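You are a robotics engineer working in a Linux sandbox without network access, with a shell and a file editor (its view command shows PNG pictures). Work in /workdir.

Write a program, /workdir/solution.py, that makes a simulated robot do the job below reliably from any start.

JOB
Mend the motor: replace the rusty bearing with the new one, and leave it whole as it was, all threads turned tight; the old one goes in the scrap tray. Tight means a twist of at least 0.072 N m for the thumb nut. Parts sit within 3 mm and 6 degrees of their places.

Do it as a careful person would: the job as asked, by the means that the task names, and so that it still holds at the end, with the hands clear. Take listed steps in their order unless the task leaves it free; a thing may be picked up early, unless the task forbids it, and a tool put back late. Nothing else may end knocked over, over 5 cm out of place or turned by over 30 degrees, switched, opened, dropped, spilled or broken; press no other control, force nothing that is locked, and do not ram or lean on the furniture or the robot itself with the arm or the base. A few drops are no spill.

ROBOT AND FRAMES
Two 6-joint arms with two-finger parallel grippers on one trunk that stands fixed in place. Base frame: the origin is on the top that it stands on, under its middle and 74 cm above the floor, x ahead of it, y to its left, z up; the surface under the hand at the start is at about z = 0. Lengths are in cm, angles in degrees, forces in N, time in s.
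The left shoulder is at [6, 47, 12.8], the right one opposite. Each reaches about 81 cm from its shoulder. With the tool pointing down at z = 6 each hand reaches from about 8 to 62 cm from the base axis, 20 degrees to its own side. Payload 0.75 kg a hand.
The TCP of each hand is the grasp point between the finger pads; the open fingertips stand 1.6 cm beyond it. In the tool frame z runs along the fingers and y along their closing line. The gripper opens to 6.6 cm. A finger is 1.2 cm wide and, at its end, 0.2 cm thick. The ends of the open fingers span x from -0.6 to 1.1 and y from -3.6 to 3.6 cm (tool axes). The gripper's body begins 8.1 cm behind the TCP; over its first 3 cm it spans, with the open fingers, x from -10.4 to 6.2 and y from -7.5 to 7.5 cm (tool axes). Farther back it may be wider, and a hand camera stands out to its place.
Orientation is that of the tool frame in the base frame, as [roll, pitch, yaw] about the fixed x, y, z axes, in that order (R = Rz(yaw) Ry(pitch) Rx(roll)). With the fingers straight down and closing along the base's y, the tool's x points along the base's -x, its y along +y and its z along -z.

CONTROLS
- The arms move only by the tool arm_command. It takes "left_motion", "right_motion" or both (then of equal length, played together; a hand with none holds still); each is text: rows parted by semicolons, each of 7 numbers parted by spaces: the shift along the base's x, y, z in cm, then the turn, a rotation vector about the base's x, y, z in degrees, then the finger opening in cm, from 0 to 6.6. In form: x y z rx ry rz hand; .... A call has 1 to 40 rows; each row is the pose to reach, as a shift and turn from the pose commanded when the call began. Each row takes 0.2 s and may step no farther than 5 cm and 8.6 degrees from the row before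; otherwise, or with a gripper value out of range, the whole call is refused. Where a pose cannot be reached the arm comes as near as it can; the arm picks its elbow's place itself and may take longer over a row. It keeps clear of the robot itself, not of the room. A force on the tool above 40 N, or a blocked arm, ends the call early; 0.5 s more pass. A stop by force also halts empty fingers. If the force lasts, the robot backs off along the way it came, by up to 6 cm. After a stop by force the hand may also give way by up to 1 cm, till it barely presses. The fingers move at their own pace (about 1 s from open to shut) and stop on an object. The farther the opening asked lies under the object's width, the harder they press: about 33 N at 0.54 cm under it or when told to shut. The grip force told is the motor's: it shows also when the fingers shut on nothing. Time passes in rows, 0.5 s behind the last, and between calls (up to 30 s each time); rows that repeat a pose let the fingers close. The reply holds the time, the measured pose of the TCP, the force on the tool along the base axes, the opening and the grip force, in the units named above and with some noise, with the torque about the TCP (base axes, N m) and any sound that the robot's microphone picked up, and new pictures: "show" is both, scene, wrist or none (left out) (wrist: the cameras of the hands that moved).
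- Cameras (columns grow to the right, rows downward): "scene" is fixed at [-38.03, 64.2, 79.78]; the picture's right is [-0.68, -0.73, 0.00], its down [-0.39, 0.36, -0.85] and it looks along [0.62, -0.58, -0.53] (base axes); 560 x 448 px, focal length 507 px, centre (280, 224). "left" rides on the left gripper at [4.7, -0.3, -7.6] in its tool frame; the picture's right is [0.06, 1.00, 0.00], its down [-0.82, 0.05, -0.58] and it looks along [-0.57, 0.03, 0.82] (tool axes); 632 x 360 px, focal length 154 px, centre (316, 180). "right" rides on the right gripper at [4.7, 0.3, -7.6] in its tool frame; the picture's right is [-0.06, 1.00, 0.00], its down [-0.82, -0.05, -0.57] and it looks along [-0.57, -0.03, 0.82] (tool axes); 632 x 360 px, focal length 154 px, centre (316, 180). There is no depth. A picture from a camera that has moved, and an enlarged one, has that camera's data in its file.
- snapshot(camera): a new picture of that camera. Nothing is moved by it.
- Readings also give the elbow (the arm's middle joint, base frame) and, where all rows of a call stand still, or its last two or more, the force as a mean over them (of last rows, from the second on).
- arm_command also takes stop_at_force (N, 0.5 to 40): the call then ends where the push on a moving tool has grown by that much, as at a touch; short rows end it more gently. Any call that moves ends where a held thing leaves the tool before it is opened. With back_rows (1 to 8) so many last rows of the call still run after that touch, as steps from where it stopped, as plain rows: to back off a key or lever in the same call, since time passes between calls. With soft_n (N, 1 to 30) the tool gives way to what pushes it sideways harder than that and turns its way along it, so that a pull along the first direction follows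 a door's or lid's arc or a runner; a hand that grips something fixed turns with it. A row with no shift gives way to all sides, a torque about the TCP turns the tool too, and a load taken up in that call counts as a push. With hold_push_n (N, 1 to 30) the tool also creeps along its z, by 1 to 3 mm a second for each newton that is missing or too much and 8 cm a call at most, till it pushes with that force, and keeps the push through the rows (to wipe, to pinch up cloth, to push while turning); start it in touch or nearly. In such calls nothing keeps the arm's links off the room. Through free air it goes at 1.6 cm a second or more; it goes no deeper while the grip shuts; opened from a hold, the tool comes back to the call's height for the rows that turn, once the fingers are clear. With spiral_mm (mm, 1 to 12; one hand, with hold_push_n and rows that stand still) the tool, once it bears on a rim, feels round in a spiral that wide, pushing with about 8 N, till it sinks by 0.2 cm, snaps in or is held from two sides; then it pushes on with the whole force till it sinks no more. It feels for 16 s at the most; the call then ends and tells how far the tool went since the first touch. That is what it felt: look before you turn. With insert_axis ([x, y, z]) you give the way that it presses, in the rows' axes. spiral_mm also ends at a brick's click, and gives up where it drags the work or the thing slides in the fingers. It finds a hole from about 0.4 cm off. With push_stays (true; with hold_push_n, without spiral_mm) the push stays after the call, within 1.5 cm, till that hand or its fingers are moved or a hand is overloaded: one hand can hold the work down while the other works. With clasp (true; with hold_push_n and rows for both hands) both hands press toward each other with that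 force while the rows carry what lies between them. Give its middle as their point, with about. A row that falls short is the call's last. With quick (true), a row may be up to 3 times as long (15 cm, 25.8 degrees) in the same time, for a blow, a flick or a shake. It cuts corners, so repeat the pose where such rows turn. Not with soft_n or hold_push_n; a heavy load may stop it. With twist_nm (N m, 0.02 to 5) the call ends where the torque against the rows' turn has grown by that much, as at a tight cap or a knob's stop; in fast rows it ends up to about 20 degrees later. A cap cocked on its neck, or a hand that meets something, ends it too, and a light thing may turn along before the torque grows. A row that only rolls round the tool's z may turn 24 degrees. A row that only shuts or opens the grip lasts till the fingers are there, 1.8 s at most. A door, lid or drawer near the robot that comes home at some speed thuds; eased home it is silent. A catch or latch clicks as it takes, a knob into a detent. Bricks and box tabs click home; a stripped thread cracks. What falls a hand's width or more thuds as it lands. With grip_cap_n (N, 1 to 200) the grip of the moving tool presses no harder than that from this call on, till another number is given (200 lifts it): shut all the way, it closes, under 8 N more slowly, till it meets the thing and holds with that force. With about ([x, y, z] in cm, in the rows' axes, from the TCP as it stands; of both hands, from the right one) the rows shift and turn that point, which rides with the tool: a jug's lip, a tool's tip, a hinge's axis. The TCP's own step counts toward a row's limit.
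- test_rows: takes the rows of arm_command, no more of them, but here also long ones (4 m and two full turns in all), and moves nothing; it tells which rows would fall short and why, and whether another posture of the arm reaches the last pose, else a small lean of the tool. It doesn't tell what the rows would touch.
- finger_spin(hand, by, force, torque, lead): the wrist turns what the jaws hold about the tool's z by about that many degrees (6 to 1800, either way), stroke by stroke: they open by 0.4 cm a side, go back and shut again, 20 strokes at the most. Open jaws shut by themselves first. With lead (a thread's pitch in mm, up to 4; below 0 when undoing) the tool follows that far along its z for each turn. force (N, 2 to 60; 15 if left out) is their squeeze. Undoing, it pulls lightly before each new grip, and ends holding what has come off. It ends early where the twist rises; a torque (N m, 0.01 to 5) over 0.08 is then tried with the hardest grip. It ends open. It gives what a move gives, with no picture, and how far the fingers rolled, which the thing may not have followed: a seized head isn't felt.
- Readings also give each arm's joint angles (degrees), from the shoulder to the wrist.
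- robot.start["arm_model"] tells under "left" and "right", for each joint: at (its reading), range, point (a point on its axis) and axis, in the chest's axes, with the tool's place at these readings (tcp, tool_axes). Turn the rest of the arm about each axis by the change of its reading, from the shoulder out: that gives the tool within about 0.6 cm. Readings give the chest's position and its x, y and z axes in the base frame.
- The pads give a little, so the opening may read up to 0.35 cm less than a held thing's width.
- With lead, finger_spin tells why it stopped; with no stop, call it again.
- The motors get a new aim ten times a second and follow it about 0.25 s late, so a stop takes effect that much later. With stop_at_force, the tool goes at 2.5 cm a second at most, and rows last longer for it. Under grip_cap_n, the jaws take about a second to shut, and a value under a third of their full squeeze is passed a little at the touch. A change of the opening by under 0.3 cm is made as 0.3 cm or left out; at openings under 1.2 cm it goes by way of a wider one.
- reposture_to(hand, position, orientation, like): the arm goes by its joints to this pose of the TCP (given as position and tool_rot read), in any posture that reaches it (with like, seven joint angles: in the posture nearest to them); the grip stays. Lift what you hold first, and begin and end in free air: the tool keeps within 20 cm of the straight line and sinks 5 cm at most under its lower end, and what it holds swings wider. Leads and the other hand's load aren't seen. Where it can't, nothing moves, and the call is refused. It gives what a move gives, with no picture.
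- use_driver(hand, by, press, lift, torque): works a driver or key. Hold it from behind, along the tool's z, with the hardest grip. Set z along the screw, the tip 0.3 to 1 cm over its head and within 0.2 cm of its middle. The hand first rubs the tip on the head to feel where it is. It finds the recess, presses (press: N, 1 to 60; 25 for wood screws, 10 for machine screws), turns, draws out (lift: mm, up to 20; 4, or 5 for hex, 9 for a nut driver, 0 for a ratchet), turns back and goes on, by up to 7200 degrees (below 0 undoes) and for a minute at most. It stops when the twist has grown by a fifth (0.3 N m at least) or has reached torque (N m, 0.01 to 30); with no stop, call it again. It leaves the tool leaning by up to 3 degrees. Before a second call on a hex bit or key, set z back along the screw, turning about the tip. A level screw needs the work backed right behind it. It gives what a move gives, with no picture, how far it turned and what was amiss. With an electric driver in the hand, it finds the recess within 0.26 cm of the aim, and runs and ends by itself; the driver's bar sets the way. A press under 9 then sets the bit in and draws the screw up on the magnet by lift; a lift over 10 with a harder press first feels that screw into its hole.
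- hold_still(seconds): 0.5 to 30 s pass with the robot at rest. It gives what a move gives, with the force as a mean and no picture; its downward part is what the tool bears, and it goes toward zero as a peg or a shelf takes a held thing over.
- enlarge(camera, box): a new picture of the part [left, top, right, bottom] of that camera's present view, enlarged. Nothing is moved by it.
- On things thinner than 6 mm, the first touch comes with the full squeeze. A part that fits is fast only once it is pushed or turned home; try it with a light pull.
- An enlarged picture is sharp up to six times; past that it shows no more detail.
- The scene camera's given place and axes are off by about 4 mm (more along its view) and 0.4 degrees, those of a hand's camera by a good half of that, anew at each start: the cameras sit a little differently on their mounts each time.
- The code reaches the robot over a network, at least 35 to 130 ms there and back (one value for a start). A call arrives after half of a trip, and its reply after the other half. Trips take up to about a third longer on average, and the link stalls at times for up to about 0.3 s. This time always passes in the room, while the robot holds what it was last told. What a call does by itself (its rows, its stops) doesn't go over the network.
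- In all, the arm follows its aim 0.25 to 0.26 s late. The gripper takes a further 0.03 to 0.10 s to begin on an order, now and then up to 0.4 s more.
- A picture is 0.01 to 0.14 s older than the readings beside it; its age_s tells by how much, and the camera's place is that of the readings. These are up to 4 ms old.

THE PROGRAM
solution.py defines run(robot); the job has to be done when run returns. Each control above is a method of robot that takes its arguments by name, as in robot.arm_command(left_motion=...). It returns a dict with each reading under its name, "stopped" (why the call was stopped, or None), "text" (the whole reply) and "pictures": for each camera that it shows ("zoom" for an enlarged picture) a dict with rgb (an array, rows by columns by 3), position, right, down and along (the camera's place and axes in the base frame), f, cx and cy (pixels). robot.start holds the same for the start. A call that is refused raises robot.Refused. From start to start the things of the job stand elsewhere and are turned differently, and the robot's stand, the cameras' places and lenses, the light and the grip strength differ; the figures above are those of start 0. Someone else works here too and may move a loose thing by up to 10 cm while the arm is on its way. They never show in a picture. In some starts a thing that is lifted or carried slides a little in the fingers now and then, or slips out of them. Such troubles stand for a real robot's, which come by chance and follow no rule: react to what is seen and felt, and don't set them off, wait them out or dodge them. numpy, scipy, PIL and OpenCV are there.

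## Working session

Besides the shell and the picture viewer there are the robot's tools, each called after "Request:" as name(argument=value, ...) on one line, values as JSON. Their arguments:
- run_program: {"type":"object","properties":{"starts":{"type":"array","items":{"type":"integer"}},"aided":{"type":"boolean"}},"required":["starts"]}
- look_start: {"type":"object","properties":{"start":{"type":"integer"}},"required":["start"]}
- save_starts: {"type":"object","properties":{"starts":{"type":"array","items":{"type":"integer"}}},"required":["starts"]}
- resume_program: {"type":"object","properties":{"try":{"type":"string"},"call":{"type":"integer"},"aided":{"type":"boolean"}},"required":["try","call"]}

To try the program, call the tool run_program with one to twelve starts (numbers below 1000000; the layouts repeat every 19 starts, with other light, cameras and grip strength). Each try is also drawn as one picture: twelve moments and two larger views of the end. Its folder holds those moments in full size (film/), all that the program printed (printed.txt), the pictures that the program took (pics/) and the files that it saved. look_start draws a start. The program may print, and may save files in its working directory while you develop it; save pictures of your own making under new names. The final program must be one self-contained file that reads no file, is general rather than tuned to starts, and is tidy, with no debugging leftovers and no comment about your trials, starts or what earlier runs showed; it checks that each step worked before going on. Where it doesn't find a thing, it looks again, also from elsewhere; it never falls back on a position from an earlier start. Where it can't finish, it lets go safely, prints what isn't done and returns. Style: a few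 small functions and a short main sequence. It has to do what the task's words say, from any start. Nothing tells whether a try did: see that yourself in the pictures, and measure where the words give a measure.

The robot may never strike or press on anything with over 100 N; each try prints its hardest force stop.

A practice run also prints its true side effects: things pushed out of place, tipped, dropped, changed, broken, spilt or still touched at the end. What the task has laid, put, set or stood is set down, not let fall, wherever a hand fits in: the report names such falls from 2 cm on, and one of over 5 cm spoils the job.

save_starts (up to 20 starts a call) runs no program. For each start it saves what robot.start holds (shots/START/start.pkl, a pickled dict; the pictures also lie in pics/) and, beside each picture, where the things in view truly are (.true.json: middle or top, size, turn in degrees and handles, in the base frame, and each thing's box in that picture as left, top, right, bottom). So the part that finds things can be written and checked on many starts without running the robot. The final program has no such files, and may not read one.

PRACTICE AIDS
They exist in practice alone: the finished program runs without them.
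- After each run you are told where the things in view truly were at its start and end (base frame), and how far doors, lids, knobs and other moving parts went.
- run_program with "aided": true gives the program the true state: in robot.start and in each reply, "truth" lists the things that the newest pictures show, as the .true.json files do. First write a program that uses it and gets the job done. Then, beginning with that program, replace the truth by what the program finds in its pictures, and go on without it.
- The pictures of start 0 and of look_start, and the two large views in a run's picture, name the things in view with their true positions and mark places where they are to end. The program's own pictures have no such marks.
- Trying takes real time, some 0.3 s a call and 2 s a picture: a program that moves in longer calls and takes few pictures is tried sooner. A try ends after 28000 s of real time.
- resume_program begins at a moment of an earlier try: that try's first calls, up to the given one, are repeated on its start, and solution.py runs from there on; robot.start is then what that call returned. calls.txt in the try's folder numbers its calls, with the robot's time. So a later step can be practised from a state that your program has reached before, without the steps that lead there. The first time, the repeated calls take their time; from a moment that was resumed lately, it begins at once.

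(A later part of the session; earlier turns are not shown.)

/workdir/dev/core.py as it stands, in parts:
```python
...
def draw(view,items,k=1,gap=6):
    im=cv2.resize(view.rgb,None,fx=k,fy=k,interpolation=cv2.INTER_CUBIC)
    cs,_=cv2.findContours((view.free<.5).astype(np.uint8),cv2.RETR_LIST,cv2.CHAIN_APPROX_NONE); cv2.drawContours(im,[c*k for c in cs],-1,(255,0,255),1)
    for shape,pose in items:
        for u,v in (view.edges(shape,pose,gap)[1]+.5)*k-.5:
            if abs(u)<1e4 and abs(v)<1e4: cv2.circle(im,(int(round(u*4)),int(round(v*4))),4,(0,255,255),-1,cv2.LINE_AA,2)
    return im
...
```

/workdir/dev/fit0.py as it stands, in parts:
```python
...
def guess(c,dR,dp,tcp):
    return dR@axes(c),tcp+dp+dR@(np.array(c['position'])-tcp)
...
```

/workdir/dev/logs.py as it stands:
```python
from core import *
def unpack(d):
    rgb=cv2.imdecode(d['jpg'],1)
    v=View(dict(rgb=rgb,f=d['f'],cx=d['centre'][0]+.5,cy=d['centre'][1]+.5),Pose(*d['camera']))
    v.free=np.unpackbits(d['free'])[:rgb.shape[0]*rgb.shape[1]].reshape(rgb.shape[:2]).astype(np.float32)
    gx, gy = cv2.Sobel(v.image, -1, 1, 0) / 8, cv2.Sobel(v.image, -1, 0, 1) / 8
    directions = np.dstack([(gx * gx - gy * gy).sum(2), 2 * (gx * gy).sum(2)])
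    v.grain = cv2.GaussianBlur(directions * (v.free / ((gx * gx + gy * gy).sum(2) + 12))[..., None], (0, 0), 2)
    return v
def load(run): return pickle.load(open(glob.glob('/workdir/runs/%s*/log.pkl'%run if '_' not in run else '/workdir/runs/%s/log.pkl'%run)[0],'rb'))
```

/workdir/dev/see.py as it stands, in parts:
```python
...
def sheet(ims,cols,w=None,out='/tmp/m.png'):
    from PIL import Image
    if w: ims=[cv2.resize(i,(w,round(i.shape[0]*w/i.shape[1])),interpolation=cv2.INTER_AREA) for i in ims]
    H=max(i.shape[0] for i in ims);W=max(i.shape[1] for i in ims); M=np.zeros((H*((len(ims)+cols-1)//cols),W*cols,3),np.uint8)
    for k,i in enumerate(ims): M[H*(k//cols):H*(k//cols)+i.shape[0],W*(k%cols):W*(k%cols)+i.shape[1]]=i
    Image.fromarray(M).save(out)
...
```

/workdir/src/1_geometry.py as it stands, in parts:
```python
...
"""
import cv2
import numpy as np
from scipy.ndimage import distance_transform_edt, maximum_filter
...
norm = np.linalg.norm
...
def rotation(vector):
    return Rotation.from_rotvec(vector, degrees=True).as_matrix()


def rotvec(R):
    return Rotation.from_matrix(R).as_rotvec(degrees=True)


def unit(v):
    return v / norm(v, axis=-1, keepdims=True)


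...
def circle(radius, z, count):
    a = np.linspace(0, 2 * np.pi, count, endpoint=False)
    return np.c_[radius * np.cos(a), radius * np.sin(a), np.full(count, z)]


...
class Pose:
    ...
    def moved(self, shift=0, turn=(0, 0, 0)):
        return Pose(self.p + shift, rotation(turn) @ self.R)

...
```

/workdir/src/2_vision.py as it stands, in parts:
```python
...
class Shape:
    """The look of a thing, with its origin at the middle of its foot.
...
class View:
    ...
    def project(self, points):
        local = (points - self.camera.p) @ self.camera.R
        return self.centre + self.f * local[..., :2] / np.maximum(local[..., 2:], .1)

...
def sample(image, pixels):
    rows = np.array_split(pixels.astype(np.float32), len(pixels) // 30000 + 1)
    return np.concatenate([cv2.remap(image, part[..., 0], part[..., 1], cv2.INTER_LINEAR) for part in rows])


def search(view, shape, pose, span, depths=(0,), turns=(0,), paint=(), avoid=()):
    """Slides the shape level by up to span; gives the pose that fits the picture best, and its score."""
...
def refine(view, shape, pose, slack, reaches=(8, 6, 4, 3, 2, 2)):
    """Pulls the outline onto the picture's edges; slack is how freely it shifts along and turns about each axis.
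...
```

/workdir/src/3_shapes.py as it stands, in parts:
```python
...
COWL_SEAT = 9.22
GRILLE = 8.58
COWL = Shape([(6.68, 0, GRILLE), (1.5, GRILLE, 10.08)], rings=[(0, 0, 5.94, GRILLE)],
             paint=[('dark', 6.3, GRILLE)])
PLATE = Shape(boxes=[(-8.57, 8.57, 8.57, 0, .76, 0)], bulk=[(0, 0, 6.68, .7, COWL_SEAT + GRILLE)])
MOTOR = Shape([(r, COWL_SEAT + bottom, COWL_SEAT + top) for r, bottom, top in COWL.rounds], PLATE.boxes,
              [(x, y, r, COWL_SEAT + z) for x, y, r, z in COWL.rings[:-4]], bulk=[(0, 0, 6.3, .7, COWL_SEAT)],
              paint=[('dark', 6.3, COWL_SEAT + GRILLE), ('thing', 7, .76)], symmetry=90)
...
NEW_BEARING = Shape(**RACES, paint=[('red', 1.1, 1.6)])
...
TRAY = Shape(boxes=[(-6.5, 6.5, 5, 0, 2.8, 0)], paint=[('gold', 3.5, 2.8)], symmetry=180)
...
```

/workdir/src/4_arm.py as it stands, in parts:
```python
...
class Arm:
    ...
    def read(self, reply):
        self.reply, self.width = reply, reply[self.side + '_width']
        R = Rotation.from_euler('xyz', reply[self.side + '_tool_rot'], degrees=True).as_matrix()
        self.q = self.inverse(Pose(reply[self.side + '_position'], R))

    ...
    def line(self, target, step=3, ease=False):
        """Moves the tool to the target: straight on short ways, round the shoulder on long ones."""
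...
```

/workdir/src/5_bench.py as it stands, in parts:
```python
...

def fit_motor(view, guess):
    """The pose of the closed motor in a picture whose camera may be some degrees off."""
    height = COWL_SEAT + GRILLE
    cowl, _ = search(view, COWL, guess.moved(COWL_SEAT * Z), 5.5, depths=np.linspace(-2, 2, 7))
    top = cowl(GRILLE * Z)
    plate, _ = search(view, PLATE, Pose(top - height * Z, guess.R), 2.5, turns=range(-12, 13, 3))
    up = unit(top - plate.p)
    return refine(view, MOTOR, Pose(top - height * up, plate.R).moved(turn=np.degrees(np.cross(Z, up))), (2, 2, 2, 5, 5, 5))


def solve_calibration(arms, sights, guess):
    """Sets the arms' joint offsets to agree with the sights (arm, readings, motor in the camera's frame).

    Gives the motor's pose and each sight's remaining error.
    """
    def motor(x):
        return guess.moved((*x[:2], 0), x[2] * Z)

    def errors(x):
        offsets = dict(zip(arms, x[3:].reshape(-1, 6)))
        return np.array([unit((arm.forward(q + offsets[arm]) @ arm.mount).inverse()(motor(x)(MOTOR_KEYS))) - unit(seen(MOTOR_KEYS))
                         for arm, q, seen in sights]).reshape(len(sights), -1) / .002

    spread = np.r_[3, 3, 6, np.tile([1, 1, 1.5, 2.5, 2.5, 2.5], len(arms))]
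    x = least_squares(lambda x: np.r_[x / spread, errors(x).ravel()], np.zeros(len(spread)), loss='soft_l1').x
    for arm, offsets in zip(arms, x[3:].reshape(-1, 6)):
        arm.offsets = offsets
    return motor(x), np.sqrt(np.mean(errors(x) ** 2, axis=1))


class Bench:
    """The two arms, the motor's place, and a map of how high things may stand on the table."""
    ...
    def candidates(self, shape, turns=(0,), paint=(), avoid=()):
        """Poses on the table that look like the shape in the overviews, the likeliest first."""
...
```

View /tmp/m.png

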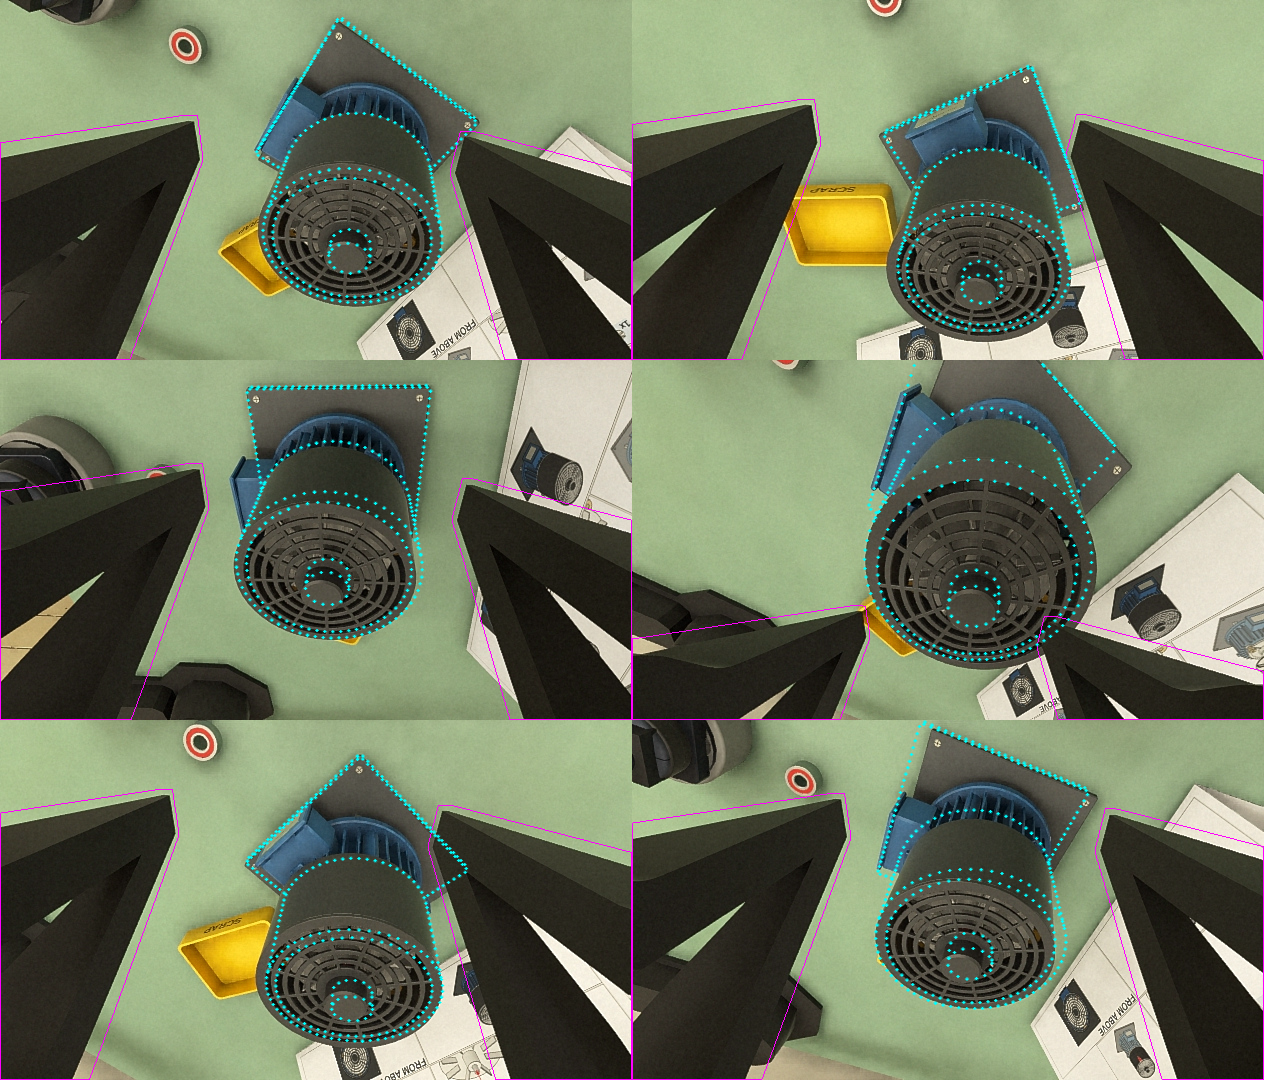

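```bash
cd /workdir/dev; python3 - <<'E'
from logs import *
ims=[]
best=[]
for r in sorted(glob.glob('/workdir/runs/02[78]_start*')):
    L=load(r.split('/')[-1])
    for e in L:
        if e['tag']=='motor' and e['share']>.8:
            c=Pose(*e['view']['camera']); p=Pose(*e['pose']); best.append((norm(c.p-p((0,0,18)))/e['view']['f'],r,e))
best.sort(key=lambda x:x[0])
for _,r,e in best[:4]:
    v=unpack(e['view']); p=Pose(*e['pose']); t=np.arange(-7.5,7.5,.025)
    G=np.stack(np.meshgrid(t,t,[COWL_SEAT+GRILLE]),-1)[:,:,0]
    im=sample(v.rgb,v.project(p(G))); im=(255*(im/255.)**.6).astype(np.uint8)
    for k in range(1,7): cv2.line(im,(300+40*k,290),(300+40*k,310),(255,255,0),1)
    ims.append(im); print(r,e['share'])
sheet(ims,2)
E
```

```text
/workdir/runs/028_start11 0.9375
/workdir/runs/027_start0 0.9124668435013262
/workdir/runs/028_start12 0.9093333333333333
/workdir/runs/027_start7 0.9182058047493403
```

View /tmp/m.png

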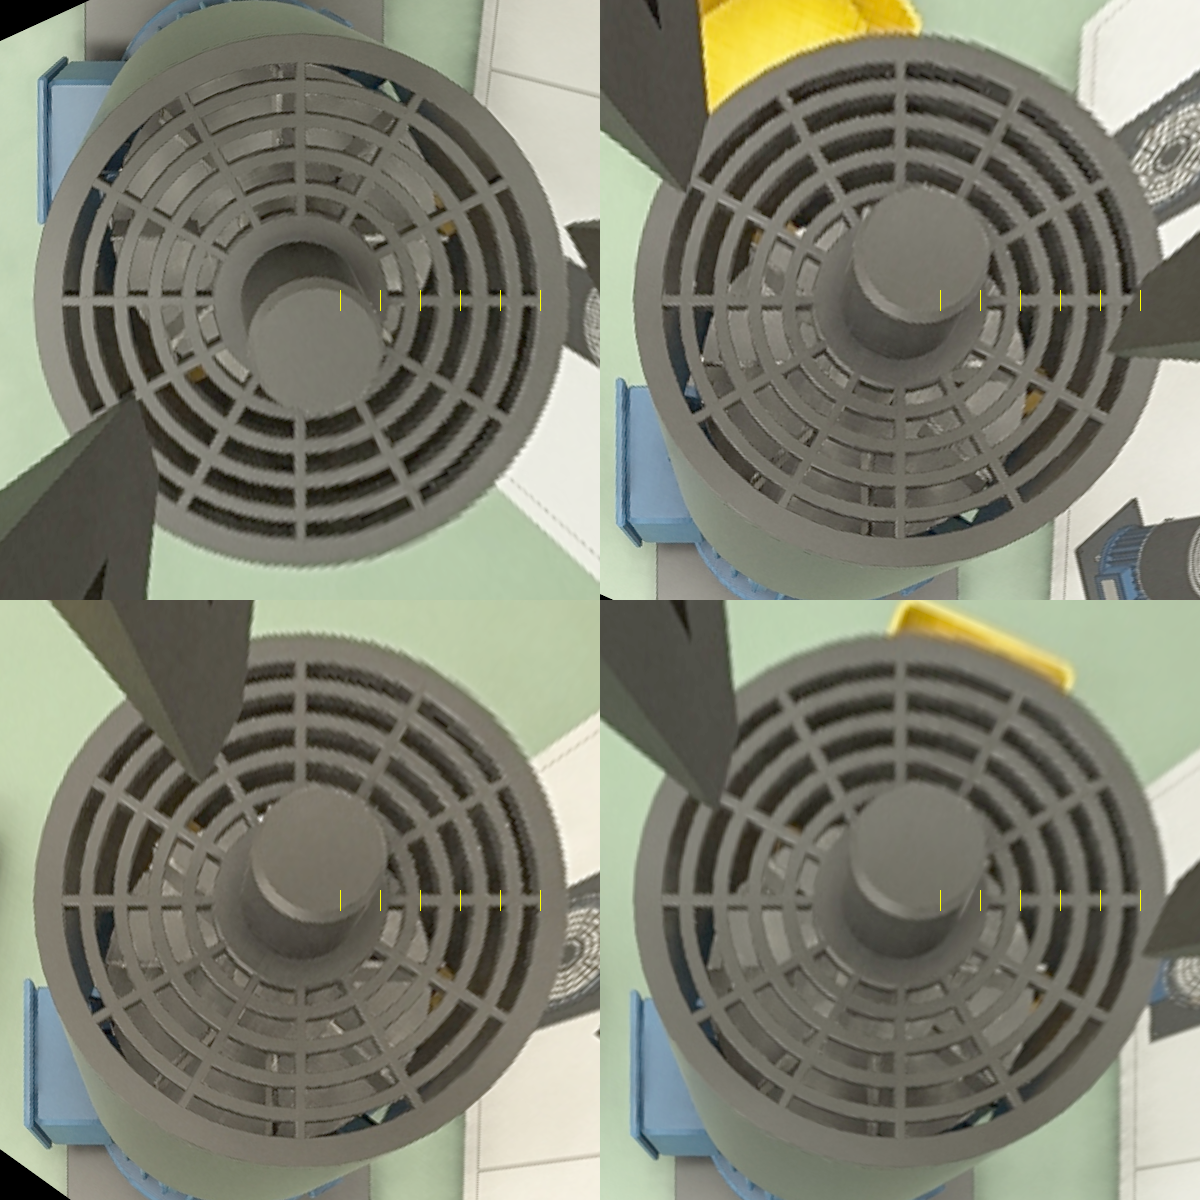

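```bash
cd /workdir/dev; cat > m1.py <<'E'
from logs import *
from multiprocessing import Pool
SP=[np.array([(r,0,GRILLE) for r in (2.3,5.8)])@rotation(a*Z).T for a in range(0,360,30)]
COWL2=Shape(COWL.rounds,rings=[(0,0,5.94,GRILLE),(0,0,2.15,GRILLE)],lines=SP,paint=COWL.paint)
def finish(view,cowl,guess):
    height = COWL_SEAT + GRILLE
    top = cowl(GRILLE * Z)
    plate, _ = search(view, PLATE, Pose(top - height * Z, guess.R), 3, turns=range(-12, 13, 3))
    up = unit(top - plate.p)
    return refine(view, MOTOR, Pose(top - height * up, plate.R).moved(turn=np.degrees(np.cross(Z, up))), (2, 2, 2, 5, 5, 5))
def A(view,guess): return fit_motor(view,guess)
def B(view,guess):
    c=[refine(view,COWL,search(view, COWL, guess.moved(COWL_SEAT * Z), 6, depths=[d])[0],(2,2,2,5,5,5)) for d in np.linspace(-3, 3, 7)]
    return finish(view,max(c,key=lambda x:x[1])[0],guess)
def C(view,guess):
    cowl,_=search(view, COWL2, guess.moved(COWL_SEAT * Z), 6, depths=np.linspace(-3, 3, 7),turns=(-10,0,10))
    return finish(view,cowl,guess)
def D(view,guess):
    c=[finish(view,search(view, COWL, guess.moved(COWL_SEAT * Z), 6, depths=[d])[0],guess) for d in np.linspace(-3, 3, 7)]
    return max(c,key=lambda x:x[1])
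def job(r):
    L=load(r.split('/')[-1]); out=[]; rng=np.random.default_rng(1)
    for e in [e for e in L if e['tag']=='motor'][:8]:
        v=unpack(e['view']); c=[t for t in L[0]['truth'] if t['name']=='fan cowl'][0]['centre']
        g=Pose([c[0]+rng.normal()*1,c[1]+rng.normal()*1,0],rotation(rng.normal()*4*Z)); row=[]
        for f in FS:
            t=time.process_time(); row+=[f(v,g)[1],time.process_time()-t]
        out.append(row)
    return np.array(out)
FS=[globals()[k] for k in sys.argv[1]]
if __name__=='__main__':
    rs=sorted(glob.glob('/workdir/runs/02[78]_start*'))
    with Pool(2) as p: res=p.map(job,rs)
    for r,o in zip(rs,res): print(r[-8:],*[np.round(o[:,2*k]*100).astype(int) for k in range(len(FS))])
    o=np.vstack(res); print((o[:,::2]>.72).mean(0),o[:,1::2].mean(0))
E
export OMP_NUM_THREADS=1; time python3 m1.py ABCD
```

```text
7_start0 [81 89 92 91 82 93 90 89] [81 89 92 91 82 93 90 88] [49 56 92 91 53 62 90 89] [81 89 92 91 82 93 90 89]
7_start7 [73 87 85 92 92 94 90 91] [82 86 85 92 92 94 90 91] [82 87 85 92 57 64 90 51] [82 92 85 92 92 94 90 92]
8_start1 [82 87 95 93 94 93 91 90] [82 87 95 93 95 93 91 89] [46 54 62 93 95 58 91 48] [83 87 95 93 95 93 91 89]
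_start10 [83 86 94 87 89 93 90 66] [84 86 93 87 89 93 90 90] [49 86 94 87 82 63 61 56] [85 86 94 87 89 93 91 90]
_start11 [81 87 85 90 81 52 97 89] [81 87 85 90 81 91 96 89] [48 54 85 90 81 56 61 89] [81 87 85 90 81 91 96 90]
_start12 [55 93 94 91 88 93 94 89] [93 93 94 91 87 93 94 89] [55 93 94 91 88 93 53 89] [92 93 94 91 88 93 94 89]
_start13 [96 90 85 91 89 93 96 92] [96 90 85 90 87 93 96 92] [96 90 85 91 52 93 53 51] [96 90 85 91 87 93 96 92]
_start15 [91 88 89 83 63 93 94 91] [91 88 89 83 92 92 94 61] [92 88 89 55 48 60 61 91] [92 88 89 83 92 93 94 91]
_start18 [86 88 95 85 96 96 96 90] [85 88 95 86 96 96 96 90] [86 88 61 85 59 96 55 51] [86 88 95 85 96 96 96 90]
8_start2 [83 86 93 91 91 96 94 89] [82 86 93 91 91 96 94 89] [47 86 93 91 91 60 94 89] [83 88 93 91 91 96 94 89]
8_start4 [57 60 58 58 60 45 58 93] [90 91 95 58 85 51 57 94] [56 60 95 46 49 49 46 94] [90 91 95 58 85 49 58 94]
8_start5 [95 95 93 92 82 92 94 90] [95 95 93 92 82 92 94 90] [95 95 93 92 83 92 94 46] [95 95 93 92 91 92 94 90]
8_start6 [95 94 94 92 92 95 91 89] [95 94 94 92 92 95 91 90] [95 94 94 92 57 95 91 89] [95 94 94 92 92 96 91 89]
8_start9 [87 87 92 89 90 92 91 88] [88 87 92 89 89 92 91 88] [45 87 92 89 88 92 91 45] [88 88 92 89 93 92 91 88]
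[0.9  0.96 0.6  0.97] [0.24 0.4  1.04 0.54]
real	2m25.838s
user	4m3.034s
sys	0m11.038s
```

```bash
cd /workdir/dev; export OMP_NUM_THREADS=1; python3 - <<'E'
import sys; sys.argv=['','D']
from m1 import *
L=load('028_start4'); ims=[]
for e in [e for e in L if e['tag']=='motor'][:7]:
    v=unpack(e['view']); g=Pose([30,-1,0]); 
    c=[finish(v,search(v, COWL, g.moved(COWL_SEAT * Z), 7, depths=[d])[0],g) for d in np.linspace(-4, 4, 9)]
    p,s=max(c,key=lambda x:x[1]); print(np.round([x[1] for x in c],2),p.p,p((0,0,18)),rotvec(p.R)); ims.append(draw(v,[(MOTOR,p)]))
sheet(ims[3:],2)
E
```

```text
[0.3  0.32 0.53 0.57 0.5  0.51 0.68 0.6  0.55] [33.2   2.01 -0.96] [31.99  0.33 16.92] [ 5.41 -3.77 -1.5 ]
[0.35 0.45 0.57 0.9  0.91 0.69 0.6  0.59 0.4 ] [34.21  0.79  0.39] [32.32 -0.39 18.25] [ 3.84 -5.99 -1.04]
[0.33 0.36 0.45 0.47 0.52 0.5  0.58 0.59 0.57] [32.76  2.29 -2.16] [31.76  1.11 15.77] [ 3.8  -3.13 -1.33]
[0.37 0.35 0.34 0.38 0.44 0.51 0.58 0.44 0.39] [31.45  1.53 -1.62] [31.4  -0.26 16.29] [ 5.73 -0.04 -2.21]
[0.42 0.46 0.49 0.48 0.4  0.85 0.5  0.5  0.49] [34.06  0.95 -0.21] [32.16 -0.38 17.64] [ 4.35 -5.96 -1.96]
[0.28 0.47 0.46 0.47 0.43 0.39 0.5  0.57 0.44] [31.92  2.22 -2.21] [31.53  0.57 15.71] [ 5.27 -1.13 -3.04]
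[0.32 0.45 0.46 0.46 0.54 0.53 0.59 0.51 0.52] [32.37  1.7  -2.16] [32.66 -0.25 15.74] [ 6.21  1.03 -1.78]
```

```bash
cd /workdir/dev; python3 - <<'E'
s=open('m1.py').read()
s=s.replace("def job(r)","""def E(view,guess):
    best=guess,0; top=guess((COWL_SEAT+GRILLE)*Z)
    for tilt in [np.zeros(3),*circle(5,0,6),*circle(9,0,8)]:
        R=rotation(tilt)@guess.R
        cowl,_=search(view,COWL,Pose(top-GRILLE*R[:,2],R),6.5,depths=np.linspace(-3,3,9))
        best=max(best,finish(view,cowl,guess),key=lambda x:x[1])
        if best[1]>.8: break
    return best
def F(view,guess):
    best=guess,0; top=guess((COWL_SEAT+GRILLE)*Z)
    for tilt in [np.zeros(3),*circle(6,0,6)]:
      for depth in (0,-1,1,-2,2,-3,3):
        R=rotation(tilt)@guess.R
        cowl,_=search(view,COWL,Pose(top-GRILLE*R[:,2],R),6.5,depths=[depth])
        best=max(best,finish(view,cowl,guess),key=lambda x:x[1])
        if best[1]>.8: return best
    return best
def job(r)""")
open('m1.py','w').write(s)
E
export OMP_NUM_THREADS=1; time python3 m1.py EF
```

```text
7_start0 [81 89 92 91 82 93 90 89] [81 89 92 91 82 93 90 89]
7_start7 [82 87 85 92 92 94 90 91] [82 87 85 92 92 94 90 91]
8_start1 [82 87 95 93 95 93 91 89] [82 87 95 93 95 93 91 89]
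_start10 [85 86 94 87 89 93 90 90] [83 86 94 87 89 93 91 90]
_start11 [91 87 85 90 81 91 97 89] [81 87 85 90 81 91 96 89]
_start12 [93 93 94 91 88 93 94 89] [92 93 94 91 87 93 94 89]
_start13 [96 90 85 91 86 93 96 92] [96 90 85 91 87 93 96 92]
_start15 [91 88 89 57 92 93 94 91] [92 88 89 83 92 93 94 91]
_start18 [85 88 95 85 96 96 96 90] [85 88 95 85 96 96 96 90]
8_start2 [83 86 93 91 91 96 94 89] [83 86 93 91 91 96 94 89]
8_start4 [90 91 95 58 85 93 66 94] [90 91 95 59 85 94 67 93]
8_start5 [95 95 93 92 83 92 94 90] [95 95 93 92 91 92 94 90]
8_start6 [95 94 95 92 91 95 91 89] [95 94 94 92 92 95 91 89]
8_start9 [87 87 92 89 91 92 91 88] [88 87 92 89 88 92 91 88]
[0.97 0.98] [0.76 0.18]
real	1m10.690s
user	1m43.831s
sys	0m7.102s
```

```bash
cd /workdir; python3 - <<'E'
s=open('src/5_bench.py').read()
a=s.index('def fit_motor'); b=s.index('def solve_calibration')
s=s[:a]+'''def fit_motor(view, guess):
    """The pose of the closed motor in a picture whose camera may be some degrees off, and how well it fits."""
    height, best = COWL_SEAT + GRILLE, (guess, 0)
    for tilt, depth in product([np.zeros(3), *circle(6, 0, 6)], (0, -1, 1, -2, 2, -3, 3)):
        tilted = Pose(guess(height * Z), guess.R).moved(turn=tilt) @ Pose(-GRILLE * Z)
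        top = search(view, COWL, tilted, 6.5, depths=[depth])[0](GRILLE * Z)
        plate, _ = search(view, PLATE, Pose(top - height * Z, guess.R), 3, turns=range(-12, 13, 3))
        up = unit(top - plate.p)
        rough = Pose(top - height * up, plate.R).moved(turn=np.degrees(np.cross(Z, up)))
        best = max(best, refine(view, MOTOR, rough, (2, 2, 2, 5, 5, 5)), key=lambda fit: fit[1])
        if best[1] > .8:
            break
    return best


'''+s[b:]
open('src/5_bench.py','w').write(s)
s=open('src/1_geometry.py').read()
s=s.replace('import cv2\n','from itertools import product\n\nimport cv2\n'); open('src/1_geometry.py','w').write(s)
E
cd dev; cat > s1.py <<'E'
from logs import *
from multiprocessing import Pool
def bench(L):
    b=Bench.__new__(Bench); b.views=[unpack(e['view']) for e in L if e['tag']=='survey']; st=L[-1]
    b.motor=Pose(*st['motor']); b.truth=st['truth']
    b.heights = np.full(b.CELLS.shape[:2], 30.)
    for view in b.views:
        bare = cv2.erode(view.colours['table'] * view.free, np.ones((3, 3)))
        for z in range(0, 30, 2):
            seen = sample(bare, view.project(b.CELLS + z * Z)) > .99
            b.heights[seen] = np.minimum(b.heights[seen], z)
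    return b
def job(r):
    L=load(r.split('/')[-1])
    if L[-1]['tag']!='state': return None
    b=bench(L); out=r[-8:]
    for name,shape,turns in (('new bearing',NEW_BEARING,(0,)),('scrap tray',TRAY,range(0,180,10))):
        T=[t for t in b.truth if t['name']==name and 'centre' in t]; t0=time.process_time()
        c=b.candidates(shape,turns); c0=np.array(T[0]['centre'][:2]) if T else np.zeros(2)
        out+='  %s %s %.1fs'%(name[:3],[round(float(norm(p.p[:2]-c0)),1) for p in c],time.process_time()-t0)
    im=cv2.applyColorMap((np.sqrt(b.heights/30)*255).astype(np.uint8),cv2.COLORMAP_VIRIDIS)[::-1,::-1,::-1]
    return out,cv2.resize(im,None,fx=3,fy=3,interpolation=cv2.INTER_NEAREST)
if __name__=='__main__':
    rs=sorted(glob.glob('/workdir/runs/02[78]_start*'))
    with Pool(2) as p: res=[x for x in p.map(job,rs) if x]
    for o,_ in res: print(o)
    sheet([i for _,i in res][:12],3)
E
export OMP_NUM_THREADS=1; time python3 s1.py
```

```text
7_start0  new [0.8, 58.9, 51.8, 49.8] 0.5s  scr [0.7, 43.8, 34.1, 13.4] 1.8s
7_start7  new [1.0, 41.6, 31.9, 27.9] 0.4s  scr [0.3, 43.2] 1.8s
8_start1  new [0.8, 19.0, 40.2, 56.1, 37.4] 0.4s  scr [0.3, 6.2, 41.8] 1.6s
_start10  new [0.6, 49.0, 42.3, 33.4] 0.3s  scr [1.9, 34.4, 42.9, 23.2] 2.3s
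_start11  new [0.0, 45.1, 34.6, 33.2] 0.4s  scr [0.3, 45.3, 49.4] 1.9s
_start12  new [0.9, 25.7, 32.5, 40.3] 0.3s  scr [0.6, 5.5, 31.0] 1.9s
_start13  new [0.8, 35.1, 36.6, 44.0, 52.9] 0.5s  scr [0.4, 10.8, 8.9, 54.4] 1.7s
_start15  new [0.4, 43.9, 31.3] 0.4s  scr [0.4, 5.4, 30.8] 2.3s
_start18  new [0.3, 51.2, 57.6, 44.9] 0.4s  scr [0.6, 6.7, 36.5, 55.0, 13.9] 1.9s
8_start2  new [0.1, 68.0, 58.7, 48.4, 41.7] 0.3s  scr [0.4, 4.7, 5.9, 45.2] 2.2s
8_start5  new [0.5, 29.8, 38.6, 51.7] 0.5s  scr [0.2, 48.9, 10.7] 1.9s
8_start6  new [0.5, 31.0, 62.5] 0.4s  scr [0.7, 8.0, 58.4] 1.8s
8_start9  new [0.9, 19.8, 32.3, 49.6, 28.1] 0.3s  scr [0.6, 7.8, 44.3] 1.6s
real	0m19.252s
user	0m33.897s
sys	0m1.097s
```

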